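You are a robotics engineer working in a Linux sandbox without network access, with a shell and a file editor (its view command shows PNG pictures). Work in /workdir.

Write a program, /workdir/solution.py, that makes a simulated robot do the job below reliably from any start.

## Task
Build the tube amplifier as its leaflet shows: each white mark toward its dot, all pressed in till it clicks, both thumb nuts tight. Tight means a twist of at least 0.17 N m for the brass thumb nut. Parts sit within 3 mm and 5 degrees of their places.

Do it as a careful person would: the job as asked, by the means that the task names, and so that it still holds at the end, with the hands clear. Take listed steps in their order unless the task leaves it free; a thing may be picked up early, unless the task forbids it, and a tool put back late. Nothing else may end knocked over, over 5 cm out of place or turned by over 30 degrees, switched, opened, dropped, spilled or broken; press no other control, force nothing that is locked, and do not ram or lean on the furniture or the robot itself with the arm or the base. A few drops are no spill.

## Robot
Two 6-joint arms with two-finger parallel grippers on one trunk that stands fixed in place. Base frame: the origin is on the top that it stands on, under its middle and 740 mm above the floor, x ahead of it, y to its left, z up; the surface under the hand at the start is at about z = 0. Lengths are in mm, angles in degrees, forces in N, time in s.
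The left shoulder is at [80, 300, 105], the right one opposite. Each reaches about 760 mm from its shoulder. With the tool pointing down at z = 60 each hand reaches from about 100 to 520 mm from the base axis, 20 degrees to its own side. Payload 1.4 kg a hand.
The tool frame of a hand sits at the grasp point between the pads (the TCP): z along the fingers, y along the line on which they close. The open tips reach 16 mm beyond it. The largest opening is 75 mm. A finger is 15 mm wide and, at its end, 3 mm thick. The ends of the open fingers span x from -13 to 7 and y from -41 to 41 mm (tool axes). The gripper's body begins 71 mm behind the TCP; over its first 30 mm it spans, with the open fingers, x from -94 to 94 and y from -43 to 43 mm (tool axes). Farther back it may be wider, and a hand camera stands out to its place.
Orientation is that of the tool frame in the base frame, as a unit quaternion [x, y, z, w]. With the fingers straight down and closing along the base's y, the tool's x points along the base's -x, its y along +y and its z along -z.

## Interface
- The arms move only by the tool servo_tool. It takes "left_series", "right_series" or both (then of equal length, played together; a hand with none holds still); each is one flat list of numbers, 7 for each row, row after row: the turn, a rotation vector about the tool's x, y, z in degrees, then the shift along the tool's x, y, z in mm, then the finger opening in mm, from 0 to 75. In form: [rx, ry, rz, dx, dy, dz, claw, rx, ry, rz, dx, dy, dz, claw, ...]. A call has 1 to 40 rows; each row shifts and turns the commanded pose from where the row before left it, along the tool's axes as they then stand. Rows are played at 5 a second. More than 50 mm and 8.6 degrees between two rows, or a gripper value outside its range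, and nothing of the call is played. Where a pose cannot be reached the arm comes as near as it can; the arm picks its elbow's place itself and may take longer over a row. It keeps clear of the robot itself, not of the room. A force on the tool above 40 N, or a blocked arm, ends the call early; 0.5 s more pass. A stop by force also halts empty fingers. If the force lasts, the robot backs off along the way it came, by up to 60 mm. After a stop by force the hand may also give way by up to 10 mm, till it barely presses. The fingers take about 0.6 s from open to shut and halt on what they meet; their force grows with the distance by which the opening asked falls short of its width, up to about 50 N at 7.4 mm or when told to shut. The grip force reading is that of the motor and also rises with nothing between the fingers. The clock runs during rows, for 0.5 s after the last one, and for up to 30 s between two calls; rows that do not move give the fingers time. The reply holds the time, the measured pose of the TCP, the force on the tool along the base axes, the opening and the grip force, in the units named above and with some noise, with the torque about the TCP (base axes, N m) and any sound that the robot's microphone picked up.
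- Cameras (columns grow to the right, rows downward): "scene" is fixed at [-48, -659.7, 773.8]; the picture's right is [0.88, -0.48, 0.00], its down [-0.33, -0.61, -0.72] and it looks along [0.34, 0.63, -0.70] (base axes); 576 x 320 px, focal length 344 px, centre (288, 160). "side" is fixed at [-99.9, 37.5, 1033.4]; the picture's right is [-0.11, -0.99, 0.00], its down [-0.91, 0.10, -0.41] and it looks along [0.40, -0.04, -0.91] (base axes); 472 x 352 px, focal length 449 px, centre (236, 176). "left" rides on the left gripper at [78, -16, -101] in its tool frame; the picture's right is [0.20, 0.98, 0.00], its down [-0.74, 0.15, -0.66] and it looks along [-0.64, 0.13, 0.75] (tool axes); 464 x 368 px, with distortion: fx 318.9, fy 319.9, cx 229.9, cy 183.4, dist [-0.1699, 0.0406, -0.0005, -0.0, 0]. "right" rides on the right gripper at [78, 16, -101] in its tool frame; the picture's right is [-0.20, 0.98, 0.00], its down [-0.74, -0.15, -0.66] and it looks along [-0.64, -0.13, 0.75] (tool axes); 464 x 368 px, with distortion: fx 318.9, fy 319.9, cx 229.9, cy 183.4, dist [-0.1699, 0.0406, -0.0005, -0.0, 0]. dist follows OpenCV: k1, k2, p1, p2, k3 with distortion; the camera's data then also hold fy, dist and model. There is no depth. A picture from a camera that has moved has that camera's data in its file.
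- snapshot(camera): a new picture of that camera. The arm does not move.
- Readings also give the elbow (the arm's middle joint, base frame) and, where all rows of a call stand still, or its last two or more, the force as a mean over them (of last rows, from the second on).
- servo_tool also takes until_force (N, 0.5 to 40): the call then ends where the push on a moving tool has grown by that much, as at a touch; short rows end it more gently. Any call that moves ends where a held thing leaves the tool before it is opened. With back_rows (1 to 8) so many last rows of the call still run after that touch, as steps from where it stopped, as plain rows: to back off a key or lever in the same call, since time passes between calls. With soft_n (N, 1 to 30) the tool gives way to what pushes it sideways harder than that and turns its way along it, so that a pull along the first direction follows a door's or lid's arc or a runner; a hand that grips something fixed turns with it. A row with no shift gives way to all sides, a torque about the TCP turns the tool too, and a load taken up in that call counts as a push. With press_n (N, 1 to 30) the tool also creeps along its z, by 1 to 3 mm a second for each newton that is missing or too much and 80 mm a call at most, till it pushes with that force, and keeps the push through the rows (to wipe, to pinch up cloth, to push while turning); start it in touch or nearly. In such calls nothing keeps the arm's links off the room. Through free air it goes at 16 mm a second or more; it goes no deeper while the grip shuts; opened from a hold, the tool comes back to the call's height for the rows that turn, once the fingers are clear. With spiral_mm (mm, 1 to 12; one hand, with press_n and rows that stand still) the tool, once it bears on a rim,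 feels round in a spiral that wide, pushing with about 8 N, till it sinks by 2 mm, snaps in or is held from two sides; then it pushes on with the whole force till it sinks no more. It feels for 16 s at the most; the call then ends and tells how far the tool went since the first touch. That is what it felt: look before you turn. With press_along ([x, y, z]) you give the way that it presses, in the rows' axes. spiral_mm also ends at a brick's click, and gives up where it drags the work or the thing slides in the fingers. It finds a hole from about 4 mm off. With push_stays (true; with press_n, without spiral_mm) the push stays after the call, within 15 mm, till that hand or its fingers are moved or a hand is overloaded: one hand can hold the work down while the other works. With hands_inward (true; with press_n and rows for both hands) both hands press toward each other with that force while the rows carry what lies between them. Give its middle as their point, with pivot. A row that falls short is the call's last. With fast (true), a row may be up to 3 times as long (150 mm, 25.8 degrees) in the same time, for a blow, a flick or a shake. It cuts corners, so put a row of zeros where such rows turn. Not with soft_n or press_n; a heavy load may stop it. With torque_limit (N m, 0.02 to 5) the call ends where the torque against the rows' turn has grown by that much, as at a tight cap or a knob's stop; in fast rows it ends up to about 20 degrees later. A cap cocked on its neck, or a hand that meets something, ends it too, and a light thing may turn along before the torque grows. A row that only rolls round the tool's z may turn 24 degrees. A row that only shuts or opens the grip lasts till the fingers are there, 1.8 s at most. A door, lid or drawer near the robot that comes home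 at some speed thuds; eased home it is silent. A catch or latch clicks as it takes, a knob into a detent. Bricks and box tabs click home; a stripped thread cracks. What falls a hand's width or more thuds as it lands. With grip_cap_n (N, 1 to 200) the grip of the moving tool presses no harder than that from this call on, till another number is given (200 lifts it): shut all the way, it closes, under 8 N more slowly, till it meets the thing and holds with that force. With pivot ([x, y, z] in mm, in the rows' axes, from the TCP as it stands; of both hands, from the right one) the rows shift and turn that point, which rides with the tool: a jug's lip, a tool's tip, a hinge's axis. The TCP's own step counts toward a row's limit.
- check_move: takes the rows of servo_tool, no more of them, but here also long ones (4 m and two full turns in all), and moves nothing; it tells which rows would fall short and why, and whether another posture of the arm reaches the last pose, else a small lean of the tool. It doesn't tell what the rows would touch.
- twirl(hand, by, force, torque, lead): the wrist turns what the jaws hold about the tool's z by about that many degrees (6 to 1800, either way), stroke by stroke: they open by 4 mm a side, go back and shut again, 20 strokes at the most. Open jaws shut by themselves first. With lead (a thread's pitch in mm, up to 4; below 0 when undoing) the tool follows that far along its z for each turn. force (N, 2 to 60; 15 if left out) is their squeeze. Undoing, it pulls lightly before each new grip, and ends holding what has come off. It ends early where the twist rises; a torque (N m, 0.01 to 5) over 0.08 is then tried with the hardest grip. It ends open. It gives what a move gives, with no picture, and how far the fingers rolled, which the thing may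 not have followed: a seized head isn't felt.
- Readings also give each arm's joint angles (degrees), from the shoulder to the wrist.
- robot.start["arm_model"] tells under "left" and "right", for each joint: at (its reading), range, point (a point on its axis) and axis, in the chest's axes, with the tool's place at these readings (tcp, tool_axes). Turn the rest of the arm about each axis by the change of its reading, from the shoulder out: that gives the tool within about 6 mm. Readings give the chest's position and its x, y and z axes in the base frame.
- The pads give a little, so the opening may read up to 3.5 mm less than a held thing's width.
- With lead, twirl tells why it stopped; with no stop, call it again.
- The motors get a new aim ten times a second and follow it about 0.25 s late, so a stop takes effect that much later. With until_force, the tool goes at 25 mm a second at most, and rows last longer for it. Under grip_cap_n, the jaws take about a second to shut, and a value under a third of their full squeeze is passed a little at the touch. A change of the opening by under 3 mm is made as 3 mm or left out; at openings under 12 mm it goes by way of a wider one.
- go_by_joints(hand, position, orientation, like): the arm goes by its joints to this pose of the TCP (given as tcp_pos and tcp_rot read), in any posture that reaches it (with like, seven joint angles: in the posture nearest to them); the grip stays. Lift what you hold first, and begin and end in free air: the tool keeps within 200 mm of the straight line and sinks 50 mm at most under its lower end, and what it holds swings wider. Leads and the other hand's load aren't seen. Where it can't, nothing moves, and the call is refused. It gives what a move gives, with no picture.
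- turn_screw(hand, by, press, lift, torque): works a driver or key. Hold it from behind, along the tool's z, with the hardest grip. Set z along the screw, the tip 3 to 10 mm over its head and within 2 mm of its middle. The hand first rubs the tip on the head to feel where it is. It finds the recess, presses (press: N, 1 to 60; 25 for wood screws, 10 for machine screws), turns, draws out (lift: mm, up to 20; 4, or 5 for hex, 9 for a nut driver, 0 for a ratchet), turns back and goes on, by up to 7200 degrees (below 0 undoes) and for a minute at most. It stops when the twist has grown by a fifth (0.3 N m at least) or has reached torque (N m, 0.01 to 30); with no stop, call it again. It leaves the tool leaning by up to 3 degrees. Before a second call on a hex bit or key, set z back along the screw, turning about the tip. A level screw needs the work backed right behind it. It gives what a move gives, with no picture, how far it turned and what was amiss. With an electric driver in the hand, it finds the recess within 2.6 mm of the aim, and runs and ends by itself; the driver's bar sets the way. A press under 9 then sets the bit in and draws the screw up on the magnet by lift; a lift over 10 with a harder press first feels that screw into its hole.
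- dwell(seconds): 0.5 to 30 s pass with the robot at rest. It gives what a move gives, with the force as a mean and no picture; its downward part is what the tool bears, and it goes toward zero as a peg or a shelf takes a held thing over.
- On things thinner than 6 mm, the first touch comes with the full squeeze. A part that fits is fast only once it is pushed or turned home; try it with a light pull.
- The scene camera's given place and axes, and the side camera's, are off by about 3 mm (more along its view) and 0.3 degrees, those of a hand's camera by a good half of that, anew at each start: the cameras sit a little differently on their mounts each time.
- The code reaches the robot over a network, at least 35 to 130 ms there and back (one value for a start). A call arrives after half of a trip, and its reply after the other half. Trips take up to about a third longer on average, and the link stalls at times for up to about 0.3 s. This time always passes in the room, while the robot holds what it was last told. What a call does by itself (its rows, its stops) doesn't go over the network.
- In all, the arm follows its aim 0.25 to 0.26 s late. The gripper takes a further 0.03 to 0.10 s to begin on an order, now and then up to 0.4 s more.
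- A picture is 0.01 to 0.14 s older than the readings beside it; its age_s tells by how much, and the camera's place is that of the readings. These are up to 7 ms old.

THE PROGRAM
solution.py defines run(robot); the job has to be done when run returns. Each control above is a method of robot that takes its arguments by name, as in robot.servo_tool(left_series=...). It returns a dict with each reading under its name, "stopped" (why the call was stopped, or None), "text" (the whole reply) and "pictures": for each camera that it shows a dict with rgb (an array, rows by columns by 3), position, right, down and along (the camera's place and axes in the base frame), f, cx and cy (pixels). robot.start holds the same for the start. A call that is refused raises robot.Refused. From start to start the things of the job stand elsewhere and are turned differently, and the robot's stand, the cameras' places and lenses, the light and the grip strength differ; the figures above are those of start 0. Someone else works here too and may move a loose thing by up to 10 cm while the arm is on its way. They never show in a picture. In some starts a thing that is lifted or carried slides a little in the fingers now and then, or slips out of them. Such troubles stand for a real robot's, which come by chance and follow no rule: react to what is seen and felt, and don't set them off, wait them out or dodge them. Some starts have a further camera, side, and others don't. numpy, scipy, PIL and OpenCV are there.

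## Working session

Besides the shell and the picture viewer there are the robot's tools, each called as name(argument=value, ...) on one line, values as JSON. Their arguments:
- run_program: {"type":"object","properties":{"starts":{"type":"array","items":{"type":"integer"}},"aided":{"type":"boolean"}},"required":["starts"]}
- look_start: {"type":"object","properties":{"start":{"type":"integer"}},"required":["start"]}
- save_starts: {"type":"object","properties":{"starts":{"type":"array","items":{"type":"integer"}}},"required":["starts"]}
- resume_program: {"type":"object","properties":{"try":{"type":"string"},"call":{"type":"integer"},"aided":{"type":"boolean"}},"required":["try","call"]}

Start 0 reads:
t: 0.0
left_tcp_pos: [394.2, 296.3, 123.0]
left_tcp_rot: [0.0, 1.0, -0.003, -0.017]
left_contact_force: [0.0, 0.0, -0.2]
left_wrist_torque: [0.01, 0.03, -0.01]
left_opening: 75.0
left_finger_force: 0.0
left_joint angles: [0.4, 25.9, 0.0, 73.6, 82.5, 89.6, 0.4]
left_elbow: [195.1, 299.1, 343.1]
right_tcp_pos: [397.1, -296.4, 126.2]
right_tcp_rot: [0.0, 1.0, 0.004, -0.017]
right_contact_force: [0.5, 0.7, 1.4]
right_wrist_torque: [0.04, -0.03, 0.01]
right_opening: 75.0
right_finger_force: 0.1
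right_joint angles: [0.4, 26.6, 0.0, 71.7, 83.7, 89.6, 0.4]
right_elbow: [198.0, -298.9, 341.0]
chest position: [-0.0, 0.2, 105.0]
chest axes: [[1.0, 0.0, 0.0], [0.0, 1.0, 0.0], [0.0, 0.0, 1.0]]
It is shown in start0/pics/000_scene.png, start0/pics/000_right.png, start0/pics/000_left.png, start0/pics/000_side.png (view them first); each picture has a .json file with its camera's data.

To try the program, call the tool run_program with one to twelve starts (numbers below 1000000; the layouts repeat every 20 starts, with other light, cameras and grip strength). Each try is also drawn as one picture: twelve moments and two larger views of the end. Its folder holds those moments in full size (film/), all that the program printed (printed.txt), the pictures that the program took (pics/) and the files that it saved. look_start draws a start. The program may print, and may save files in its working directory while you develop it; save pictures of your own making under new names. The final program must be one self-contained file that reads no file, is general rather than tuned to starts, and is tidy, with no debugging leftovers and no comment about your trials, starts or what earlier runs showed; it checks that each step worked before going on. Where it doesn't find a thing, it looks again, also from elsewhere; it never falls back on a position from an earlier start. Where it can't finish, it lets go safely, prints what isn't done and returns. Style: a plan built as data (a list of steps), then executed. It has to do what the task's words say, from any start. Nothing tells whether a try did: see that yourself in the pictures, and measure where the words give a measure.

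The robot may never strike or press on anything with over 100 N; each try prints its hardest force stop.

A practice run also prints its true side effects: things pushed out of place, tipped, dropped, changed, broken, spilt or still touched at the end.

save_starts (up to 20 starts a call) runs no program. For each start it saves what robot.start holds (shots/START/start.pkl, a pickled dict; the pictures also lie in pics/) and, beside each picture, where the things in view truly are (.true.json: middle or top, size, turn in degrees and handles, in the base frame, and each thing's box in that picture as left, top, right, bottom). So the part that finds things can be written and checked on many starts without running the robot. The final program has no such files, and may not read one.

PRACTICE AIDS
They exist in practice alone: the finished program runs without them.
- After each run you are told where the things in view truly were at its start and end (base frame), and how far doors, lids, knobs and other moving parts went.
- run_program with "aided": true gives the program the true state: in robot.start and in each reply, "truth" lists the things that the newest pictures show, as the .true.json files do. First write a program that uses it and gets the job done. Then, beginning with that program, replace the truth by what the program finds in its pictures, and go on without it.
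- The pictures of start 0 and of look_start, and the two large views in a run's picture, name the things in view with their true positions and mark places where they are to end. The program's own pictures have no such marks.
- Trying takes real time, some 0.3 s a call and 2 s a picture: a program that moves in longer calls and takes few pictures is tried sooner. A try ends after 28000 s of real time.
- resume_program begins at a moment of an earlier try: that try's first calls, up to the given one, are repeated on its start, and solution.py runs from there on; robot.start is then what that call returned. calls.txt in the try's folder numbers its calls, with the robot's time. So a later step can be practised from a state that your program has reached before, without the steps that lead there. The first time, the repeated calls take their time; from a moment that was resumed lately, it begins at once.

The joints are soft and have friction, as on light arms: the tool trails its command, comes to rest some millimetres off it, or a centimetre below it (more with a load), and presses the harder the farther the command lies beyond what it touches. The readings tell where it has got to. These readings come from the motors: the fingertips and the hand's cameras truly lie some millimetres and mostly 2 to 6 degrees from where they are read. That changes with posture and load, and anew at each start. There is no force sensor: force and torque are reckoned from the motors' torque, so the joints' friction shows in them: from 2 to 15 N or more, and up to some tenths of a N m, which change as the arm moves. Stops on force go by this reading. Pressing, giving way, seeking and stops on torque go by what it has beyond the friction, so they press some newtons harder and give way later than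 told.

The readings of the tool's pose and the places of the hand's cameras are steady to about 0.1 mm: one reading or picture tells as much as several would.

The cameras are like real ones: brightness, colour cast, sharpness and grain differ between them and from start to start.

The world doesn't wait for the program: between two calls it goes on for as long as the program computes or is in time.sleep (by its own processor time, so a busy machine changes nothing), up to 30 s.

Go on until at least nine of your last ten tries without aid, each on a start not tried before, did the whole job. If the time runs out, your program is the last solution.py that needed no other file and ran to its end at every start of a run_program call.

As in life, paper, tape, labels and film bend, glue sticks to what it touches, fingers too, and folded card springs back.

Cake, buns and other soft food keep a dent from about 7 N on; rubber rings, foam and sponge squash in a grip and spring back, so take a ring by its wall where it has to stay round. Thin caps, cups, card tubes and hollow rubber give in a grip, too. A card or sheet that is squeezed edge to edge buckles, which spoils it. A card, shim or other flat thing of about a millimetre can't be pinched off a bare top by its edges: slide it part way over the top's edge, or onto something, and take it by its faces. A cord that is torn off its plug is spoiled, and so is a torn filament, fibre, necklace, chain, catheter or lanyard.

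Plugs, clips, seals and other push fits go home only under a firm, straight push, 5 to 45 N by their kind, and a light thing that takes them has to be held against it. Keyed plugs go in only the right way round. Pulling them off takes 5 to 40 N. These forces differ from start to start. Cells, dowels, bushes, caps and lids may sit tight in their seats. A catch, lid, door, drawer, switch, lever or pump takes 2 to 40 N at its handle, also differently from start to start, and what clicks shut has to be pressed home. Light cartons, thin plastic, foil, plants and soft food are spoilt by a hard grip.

```bash
cd /workdir; ls -laR . | head -50; nproc; free -g; python3 -V; pip list 2>/dev/null
```

```text
.:
total 16
drwxr-xr-x  4 agent agent 4096 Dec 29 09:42 .
drwxr-xr-x 22 root  root  4096 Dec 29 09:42 ..
drwxr-xr-x  2 agent agent 4096 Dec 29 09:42 pics
drwxr-xr-x  3 agent agent 4096 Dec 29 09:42 start0

./pics:
total 8
drwxr-xr-x 2 agent agent 4096 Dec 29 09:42 .
drwxr-xr-x 4 agent agent 4096 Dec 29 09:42 ..

./start0:
total 12
drwxr-xr-x 3 agent agent 4096 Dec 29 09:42 .
drwxr-xr-x 4 agent agent 4096 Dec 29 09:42 ..
drwxr-xr-x 2 agent agent 4096 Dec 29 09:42 pics

./start0/pics:
total 1100
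drwxr-xr-x 2 agent agent   4096 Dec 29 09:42 .
drwxr-xr-x 3 agent agent   4096 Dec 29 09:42 ..
-rw-r--r-- 1 agent agent    272 Jan  1  1970 000_left.json
-rw-r--r-- 1 agent agent 207832 Jan  1  1970 000_left.png
-rw-r--r-- 1 agent agent    274 Jan  1  1970 000_right.json
-rw-r--r-- 1 agent agent 202359 Jan  1  1970 000_right.png
-rw-r--r-- 1 agent agent    196 Jan  1  1970 000_scene.json
-rw-r--r-- 1 agent agent 421037 Jan  1  1970 000_scene.png
-rw-r--r-- 1 agent agent    194 Jan  1  1970 000_side.json
-rw-r--r-- 1 agent agent 263113 Jan  1  1970 000_side.png
2
               total        used        free      shared  buff/cache   available
Mem:               3           0           3           0           0           3
Swap:              0           0           0
Python 3.13.15
```

View /workdir/start0/pics/000_scene.png

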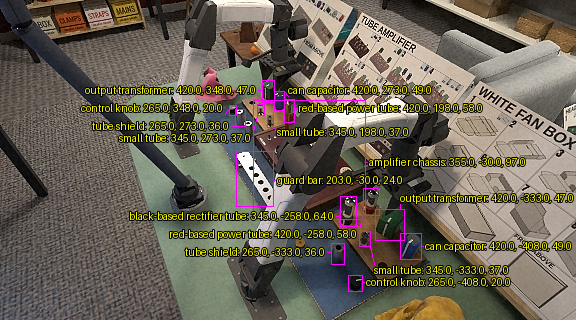

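View /workdir/start0/pics/000_side.png

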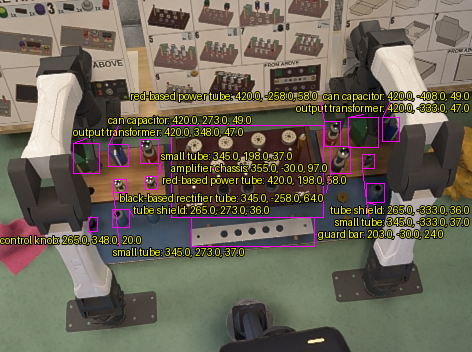

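View /workdir/start0/pics/000_left.png

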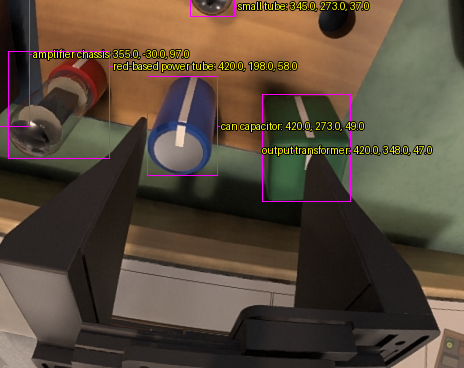

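View /workdir/start0/pics/000_right.png

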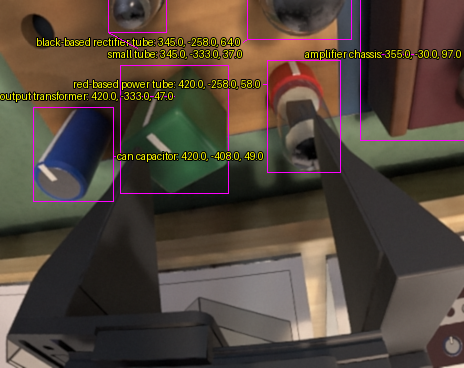

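save_starts(starts=[0,1,2,3,4,5,6,7,8,9,10,11,12,13,14,15,16,17,18,19])

```text
shots/0: start.pkl, pics/000_scene.true.json, pics/000_right.true.json, pics/000_left.true.json, pics/000_side.true.json
shots/1: start.pkl, pics/000_scene.true.json, pics/000_right.true.json, pics/000_left.true.json, pics/000_side.true.json
shots/2: start.pkl, pics/000_scene.true.json, pics/000_right.true.json, pics/000_left.true.json, pics/000_side.true.json
shots/3: start.pkl, pics/000_scene.true.json, pics/000_right.true.json, pics/000_left.true.json, pics/000_side.true.json
shots/4: start.pkl, pics/000_scene.true.json, pics/000_right.true.json, pics/000_left.true.json, pics/000_side.true.json
shots/5: start.pkl, pics/000_scene.true.json, pics/000_right.true.json, pics/000_left.true.json, pics/000_side.true.json
shots/6: start.pkl, pics/000_scene.true.json, pics/000_right.true.json, pics/000_left.true.json, pics/000_side.true.json
shots/7: start.pkl, pics/000_scene.true.json, pics/000_right.true.json, pics/000_left.true.json, pics/000_side.true.json
shots/8: start.pkl, pics/000_scene.true.json, pics/000_right.true.json, pics/000_left.true.json, pics/000_side.true.json
shots/9: start.pkl, pics/000_scene.true.json, pics/000_right.true.json, pics/000_left.true.json, pics/000_side.true.json
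shots/10: start.pkl, pics/000_scene.true.json, pics/000_right.true.json, pics/000_left.true.json, pics/000_side.true.json
shots/11: start.pkl, pics/000_scene.true.json, pics/000_right.true.json, pics/000_left.true.json, pics/000_side.true.json
shots/12: start.pkl, pics/000_scene.true.json, pics/000_right.true.json, pics/000_left.true.json, pics/000_side.true.json
shots/13: start.pkl, pics/000_scene.true.json, pics/000_right.true.json, pics/000_left.true.json, pics/000_side.true.json
shots/14: start.pkl, pics/000_scene.true.json, pics/000_right.true.json, pics/000_left.true.json, pics/000_side.true.json
shots/15: start.pkl, pics/000_scene.true.json, pics/000_right.true.json, pics/000_left.true.json, pics/000_side.true.json
shots/16: start.pkl, pics/000_scene.true.json, pics/000_right.true.json, pics/000_left.true.json, pics/000_side.true.json
shots/17: start.pkl, pics/000_scene.true.json, pics/000_right.true.json, pics/000_left.true.json, pics/000_side.true.json
shots/18: start.pkl, pics/000_scene.true.json, pics/000_right.true.json, pics/000_left.true.json, pics/000_side.true.json
shots/19: start.pkl, pics/000_scene.true.json, pics/000_right.true.json, pics/000_left.true.json, pics/000_side.true.json
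```

```bash
cd /workdir; cat start0/pics/*.json; python3 -c "
import numpy, scipy, PIL, cv2; print(numpy.__version__, scipy.__version__, PIL.__version__, cv2.__version__)"; python3 -c "help('modules')" 2>/dev/null | tail -90; which gcc g++ cc
```

```text
{"position": [320.1, 281.1, 226.7], "right": [-0.2052, 0.9787, 0.0013], "down": [0.7602, 0.1586, 0.6301], "along": [0.6164, 0.1304, -0.7765], "f": 318.9, "cx": 229.9, "cy": 183.4, "fy": 319.9, "dist": [-0.1699, 0.0406, -0.0005, -0.0, 0], "model": "radial", "age_s": 0.018}{"position": [324.8, -281.2, 231.0], "right": [0.2006, 0.9797, 0.0001], "down": [0.7609, -0.1558, 0.6298], "along": [0.6171, -0.1262, -0.7767], "f": 318.9, "cx": 229.9, "cy": 183.4, "fy": 319.9, "dist": [-0.1699, 0.0406, -0.0005, -0.0, 0], "model": "radial", "age_s": 0.037}{"position": [-48.0, -659.7, 773.8], "right": [0.8791, -0.4766, 0.0], "down": [-0.3325, -0.6134, -0.7164], "along": [0.3414, 0.6298, -0.6977], "f": 344.3, "cx": 288.0, "cy": 160.0, "age_s": 0.047}{"position": [-99.9, 37.5, 1033.4], "right": [-0.1095, -0.994, 0.0], "down": [-0.9081, 0.1001, -0.4067], "along": [0.4043, -0.0445, -0.9135], "f": 449.1, "cx": 236.0, "cy": 176.0, "age_s": 0.02}2.3.5 1.16.1 12.3.0 4.12.0

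Please wait a moment while I gather a list of all available modules...

OpenGL              _stat               fcntl               readline
PIL                 _statistics         filecmp             reprlib
__future__          _string             fileinput           resource
__hello__           _strptime           fnmatch             rlcompleter
__phello__          _struct             fractions           robot_link
_abc                _suggestions        fsspec              runpy
_aix_support        _symtable           ftplib              sched
_android_support    _sysconfig          functools           scipy
_apple_support      _sysconfigdata__linux_x86_64-linux-gnu gc                  secrets
_ast                _testbuffer         genericpath         select
_asyncio            _testcapi           getopt              selectors
_bisect             _testclinic         getpass             shelve
_blake2             _testclinic_limited gettext             shlex
_bz2                _testexternalinspection glfw                shutil
_codecs             _testimportmultiple glob                signal
_codecs_cn          _testinternalcapi   graphlib            site
_codecs_hk          _testlimitedcapi    grp                 smtplib
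_codecs_iso2022     _testmultiphase     gzip                socket
_codecs_jp          _testsinglephase    hashlib             socketserver
_codecs_kr          _thread             heapq               sqlite3
_codecs_tw          _threading_local    hmac                sre_compile
_collections        _tokenize           html                sre_constants
_collections_abc    _tracemalloc        http                sre_parse
_colorize           _typing             idlelib             ssl
_compat_pickle      _uuid               imaplib             stat
_compression        _warnings           importlib           statistics
_contextvars        _weakref            importlib_resources string
_csv                _weakrefset         inspect             stringprep
_ctypes             _xxtestfuzz         io                  struct
_ctypes_test        _zoneinfo           ipaddress           subprocess
_curses             abc                 itertools           symtable
_curses_panel       absl                json                sys
_datetime           antigravity         keyword             sysconfig
_dbm                argparse            linecache           syslog
_decimal            array               locale              tabnanny
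_elementtree        ast                 logging             tarfile
_functools          asyncio             lzma                tempfile
_gdbm               atexit              mailbox             termios
_hashlib            base64              marshal             test
_heapq              bdb                 math                textwrap
_imp                binascii            mimetypes           this
_interpchannels     bisect              mmap                threading
_interpqueues       builtins            modulefinder        time
_interpreters       bz2                 mujoco              timeit
_io                 cProfile            multiprocessing     tkinter
_ios_support        calendar            netrc               token
_json               cmath               ntpath              tokenize
_locale             cmd                 nturl2path          tomllib
_lsprof             code                numbers             trace
_lzma               codecs              numpy               traceback
_markupbase         codeop              opcode              tracemalloc
_md5                collections         operator            tty
_multibytecodec     colorsys            optparse            turtle
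_multiprocessing    compileall          os                  turtledemo
_opcode             concurrent          pathlib             types
_opcode_metadata    configparser        pdb                 typing
_operator           contextlib          pickle              typing_extensions
_osx_support        contextvars         pickletools         unicodedata
_pickle             copy                pkgutil             unittest
_posixshmem         copyreg             platform            urllib
_posixsubprocess    csv                 plistlib            uuid
_py_abc             ctypes              poplib              venv
_pydatetime         curses              posix               warnings
_pydecimal          cv2                 posixpath           wave
_pyio               dataclasses         pprint              weakref
_pylong             datetime            profile             webbrowser
_pyrepl             dbm                 pstats              wsgiref
_queue              decimal             pty                 xml
_random             difflib             pwd                 xmlrpc
_sha1               dis                 py_compile          xxlimited
_sha2               doctest             pyclbr              xxlimited_35
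_sha3               email               pydoc               xxsubtype
_signal             encodings           pydoc_data          zipapp
_sitebuiltins       ensurepip           pyexpat             zipfile
_socket             enum                queue               zipimport
_sqlite3            errno               quopri              zipp
_sre                etils               random              zlib
_ssl                faulthandler        re                  zoneinfo

Enter any module name to get more help.  Or, type "modules spam" to search
for modules whose name or summary contain the string "spam".
which: no gcc in (/usr/local/sbin:/usr/local/bin:/usr/sbin:/usr/bin:/sbin:/bin)
which: no g++ in (/usr/local/sbin:/usr/local/bin:/usr/sbin:/usr/bin:/sbin:/bin)
which: no cc in (/usr/local/sbin:/usr/local/bin:/usr/sbin:/usr/bin:/sbin:/bin)
```

```bash
cd /workdir; ls shots/0 shots/0/pics shots/1/pics; python3 -c "
import pickle, json
d=pickle.load(open('shots/0/start.pkl','rb'))
for k,v in d.items():
    if k=='pictures':
        for c,p in v.items(): print(c,{a:(b if a!='rgb' else b.shape) for a,b in p.items()})
    else: print(k,':',v)
"; cat shots/0/pics/000_scene.true.json
```

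```text
shots/0:
pics
start.pkl

shots/0/pics:
000_left.json
000_left.png
000_left.true.json
000_right.json
000_right.png
000_right.true.json
000_scene.json
000_scene.png
000_scene.true.json
000_side.json
000_side.png
000_side.true.json

shots/1/pics:
000_left.json
000_left.png
000_left.true.json
000_right.json
000_right.png
000_right.true.json
000_scene.json
000_scene.png
000_scene.true.json
000_side.json
000_side.png
000_side.true.json
stopped : None
text : t: 0.0
left_tcp_pos: [394.2, 296.3, 123.0]
left_tcp_rot: [0.0, 1.0, -0.003, -0.017]
left_contact_force: [0.0, 0.0, -0.2]
left_wrist_torque: [0.01, 0.03, -0.01]
left_opening: 75.0
left_finger_force: 0.0
left_joint angles: [0.4, 25.9, 0.0, 73.6, 82.5, 89.6, 0.4]
left_elbow: [195.1, 299.1, 343.1]
right_tcp_pos: [397.1, -296.4, 126.2]
right_tcp_rot: [0.0, 1.0, 0.004, -0.017]
right_contact_force: [0.5, 0.7, 1.4]
right_wrist_torque: [0.04, -0.03, 0.01]
right_opening: 75.0
right_finger_force: 0.1
right_joint angles: [0.4, 26.6, 0.0, 71.7, 83.7, 89.6, 0.4]
right_elbow: [198.0, -298.9, 341.0]
chest position: [-0.0, 0.2, 105.0]
chest axes: [[1.0, 0.0, 0.0], [0.0, 1.0, 0.0], [0.0, 0.0, 1.0]]
t : 0.0
left_tcp_pos : [394.2, 296.3, 123.0]
left_tcp_rot : [0.0, 1.0, -0.003, -0.017]
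left_contact_force : [0.0, 0.0, -0.2]
left_wrist_torque : [0.01, 0.03, -0.01]
left_opening : 75.0
left_finger_force : 0.0
left_joint angles : [0.4, 25.9, 0.0, 73.6, 82.5, 89.6, 0.4]
left_elbow : [195.1, 299.1, 343.1]
right_tcp_pos : [397.1, -296.4, 126.2]
right_tcp_rot : [0.0, 1.0, 0.004, -0.017]
right_contact_force : [0.5, 0.7, 1.4]
right_wrist_torque : [0.04, -0.03, 0.01]
right_opening : 75.0
right_finger_force : 0.1
right_joint angles : [0.4, 26.6, 0.0, 71.7, 83.7, 89.6, 0.4]
right_elbow : [198.0, -298.9, 341.0]
chest position : [-0.0, 0.2, 105.0]
chest axes : [[1.0, 0.0, 0.0], [0.0, 1.0, 0.0], [0.0, 0.0, 1.0]]
scene {'position': array([ -48. , -659.7,  773.8]), 'right': array([ 0.8791, -0.4766,  0.    ]), 'down': array([-0.3325, -0.6134, -0.7164]), 'along': array([ 0.3414,  0.6298, -0.6977]), 'f': 344.3, 'cx': 288.0, 'cy': 160.0, 'age_s': 0.047, 'rgb': (320, 576, 3)}
right {'position': array([ 324.8, -281.2,  231. ]), 'right': array([2.006e-01, 9.797e-01, 1.000e-04]), 'down': array([ 0.7609, -0.1558,  0.6298]), 'along': array([ 0.6171, -0.1262, -0.7767]), 'f': 318.9, 'cx': 229.9, 'cy': 183.4, 'fy': 319.9, 'dist': array([-0.1699,  0.0406, -0.0005, -0.    ,  0.    ]), 'model': 'radial', 'age_s': 0.037, 'rgb': (368, 464, 3)}
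left {'position': array([320.1, 281.1, 226.7]), 'right': array([-0.2052,  0.9787,  0.0013]), 'down': array([0.7602, 0.1586, 0.6301]), 'along': array([ 0.6164,  0.1304, -0.7765]), 'f': 318.9, 'cx': 229.9, 'cy': 183.4, 'fy': 319.9, 'dist': array([-0.1699,  0.0406, -0.0005, -0.    ,  0.    ]), 'model': 'radial', 'age_s': 0.018, 'rgb': (368, 464, 3)}
side {'position': array([ -99.9,   37.5, 1033.4]), 'right': array([-0.1095, -0.994 ,  0.    ]), 'down': array([-0.9081,  0.1001, -0.4067]), 'along': array([ 0.4043, -0.0445, -0.9135]), 'f': 449.1, 'cx': 236.0, 'cy': 176.0, 'age_s': 0.02, 'rgb': (352, 472, 3)}
arm_model : {'left': {'at': [0.41, 25.86, 0.01, 73.59, 82.55, 89.62, 0.39], 'range': [[-148.0, 173.0], [-88.0, 118.0], [0.0, 0.0], [2.0, 175.0], [-88.0, 88.0], [2.0, 178.0], [-118.0, 118.0]], 'point': [[60.0, 300.0, -40.9], [80.0, 299.8, 0.0], [80.0, 299.8, 0.0], [195.1, 299.0, 237.6], [446.7, 297.2, 256.6], [483.6, 297.0, 181.2], [442.9, 297.0, 147.3]], 'axis': [[0.0, 0.0, -1.0], [0.0072, 1.0, 0.0], [0.0, 0.0, 0.0], [0.0072, 1.0, 0.0], [0.0072, 1.0, 0.0], [0.9994, -0.0072, -0.0348], [0.0348, 0.0063, 0.9994]], 'slides': [False, False, False, False, False, False, False], 'tcp': [394.3, 296.2, 18.0], 'tool_axes': [[-0.9994, 0.0003, 0.0348], [0.0001, 1.0, -0.0063], [-0.0348, -0.0063, -0.9994]]}, 'right': {'at': [0.4, 26.64, 0.0, 71.66, 83.68, 89.59, 0.39], 'range': [[-148.0, 173.0], [-88.0, 118.0], [0.0, 0.0], [2.0, 175.0], [-88.0, 88.0], [2.0, 178.0], [-118.0, 118.0]], 'point': [[60.0, -300.0, -40.9], [80.0, -299.8, 0.0], [80.0, -299.8, 0.0], [198.4, -299.0, 236.0], [449.5, -297.3, 260.0], [486.4, -297.0, 184.7], [445.7, -297.1, 150.8]], 'axis': [[0.0, 0.0, 1.0], [-0.007, 1.0, 0.0], [0.0, 0.0, 0.0], [-0.007, 1.0, 0.0], [-0.007, 1.0, 0.0], [-0.9994, -0.007, 0.0346], [-0.0346,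 0.0068, -0.9994]], 'slides': [False, False, False, False, False, False, False], 'tcp': [397.2, -296.2, 21.4], 'tool_axes': [[-0.9994, -0.0002, 0.0346], [0.0, 1.0, 0.0068], [-0.0346, 0.0068, -0.9994]]}}
{"time_s": 0.0, "things": [{"name": "amplifier chassis", "centre": [355.0, -30.0, 97.0], "size": [344.0, 194.0, 177.0], "yaw": -90.0, "tilt": 0, "foot_top_z": [9.0, 186.0], "box": [253, 100, 365, 219]}, {"name": "guard bar", "centre": [203.0, -30.0, 24.0], "size": [284.0, 40.0, 5.0], "yaw": -90.0, "tilt": 0, "foot_top_z": [21.0, 26.0], "box": [236, 151, 273, 206]}, {"name": "output transformer", "centre": [420.0, 348.0, 47.0], "size": [46.0, 46.0, 72.0], "yaw": -73.0, "tilt": 0, "foot_top_z": [12.0, 83.0], "box": [262, 80, 274, 102]}, {"name": "can capacitor", "centre": [420.0, 273.0, 49.0], "size": [35.0, 35.0, 76.0], "yaw": -87.0, "tilt": 0, "foot_top_z": [12.0, 87.0], "box": [274, 91, 284, 110]}, {"name": "red-based power tube", "centre": [420.0, 198.0, 58.0], "size": [33.0, 33.0, 94.0], "yaw": -101.0, "tilt": 0, "foot_top_z": [12.0, 105.0], "box": [284, 99, 294, 122]}, {"name": "control knob", "centre": [265.0, 348.0, 20.0], "size": [28.0, 28.0, 22.0], "yaw": -115.0, "tilt": 0, "foot_top_z": [9.0, 31.0], "box": [229, 105, 236, 115]}, {"name": "output transformer", "centre": [420.0, -333.0, 47.0], "size": [46.0, 46.0, 72.0], "yaw": -68.0, "tilt": 0, "foot_top_z": [12.0, 83.0], "box": [375, 209, 404, 240]}, {"name": "can capacitor", "centre": [420.0, -408.0, 49.0], "size": [35.0, 35.0, 76.0], "yaw": -82.0, "tilt": 0, "foot_top_z": [12.0, 87.0], "box": [400, 233, 421, 259]}, {"name": "red-based power tube", "centre": [420.0, -258.0, 58.0], "size": [33.0, 33.0, 94.0], "yaw": -96.0, "tilt": 0, "foot_top_z": [12.0, 105.0], "box": [363, 188, 379, 215]}, {"name": "control knob",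 "centre": [265.0, -408.0, 20.0], "size": [28.0, 28.0, 22.0], "yaw": -110.0, "tilt": 0, "foot_top_z": [9.0, 31.0], "box": [348, 275, 362, 291]}, {"name": "black-based rectifier tube", "centre": [345.0, -258.0, 64.0], "size": [33.0, 33.0, 106.0], "yaw": -63.0, "tilt": 0, "foot_top_z": [12.0, 117.0], "box": [340, 196, 356, 226]}, {"name": "small tube", "centre": [345.0, 198.0, 37.0], "size": [21.0, 21.0, 56.0], "yaw": -77.0, "tilt": 0, "foot_top_z": [9.0, 65.0], "box": [267, 115, 273, 127]}, {"name": "tube shield", "centre": [265.0, 273.0, 36.0], "size": [28.0, 28.0, 53.0], "yaw": -91.0, "tilt": 0, "foot_top_z": [9.0, 62.0], "box": [235, 109, 245, 126]}, {"name": "small tube", "centre": [345.0, 273.0, 37.0], "size": [21.0, 21.0, 56.0], "yaw": -105.0, "tilt": 0, "foot_top_z": [9.0, 65.0], "box": [257, 104, 264, 115]}, {"name": "tube shield", "centre": [265.0, -333.0, 36.0], "size": [28.0, 28.0, 53.0], "yaw": -119.0, "tilt": 0, "foot_top_z": [9.0, 62.0], "box": [331, 243, 344, 264]}, {"name": "small tube", "centre": [345.0, -333.0, 37.0], "size": [21.0, 21.0, 56.0], "yaw": -72.0, "tilt": 0, "foot_top_z": [9.0, 65.0], "box": [359, 231, 370, 246]}]}
```

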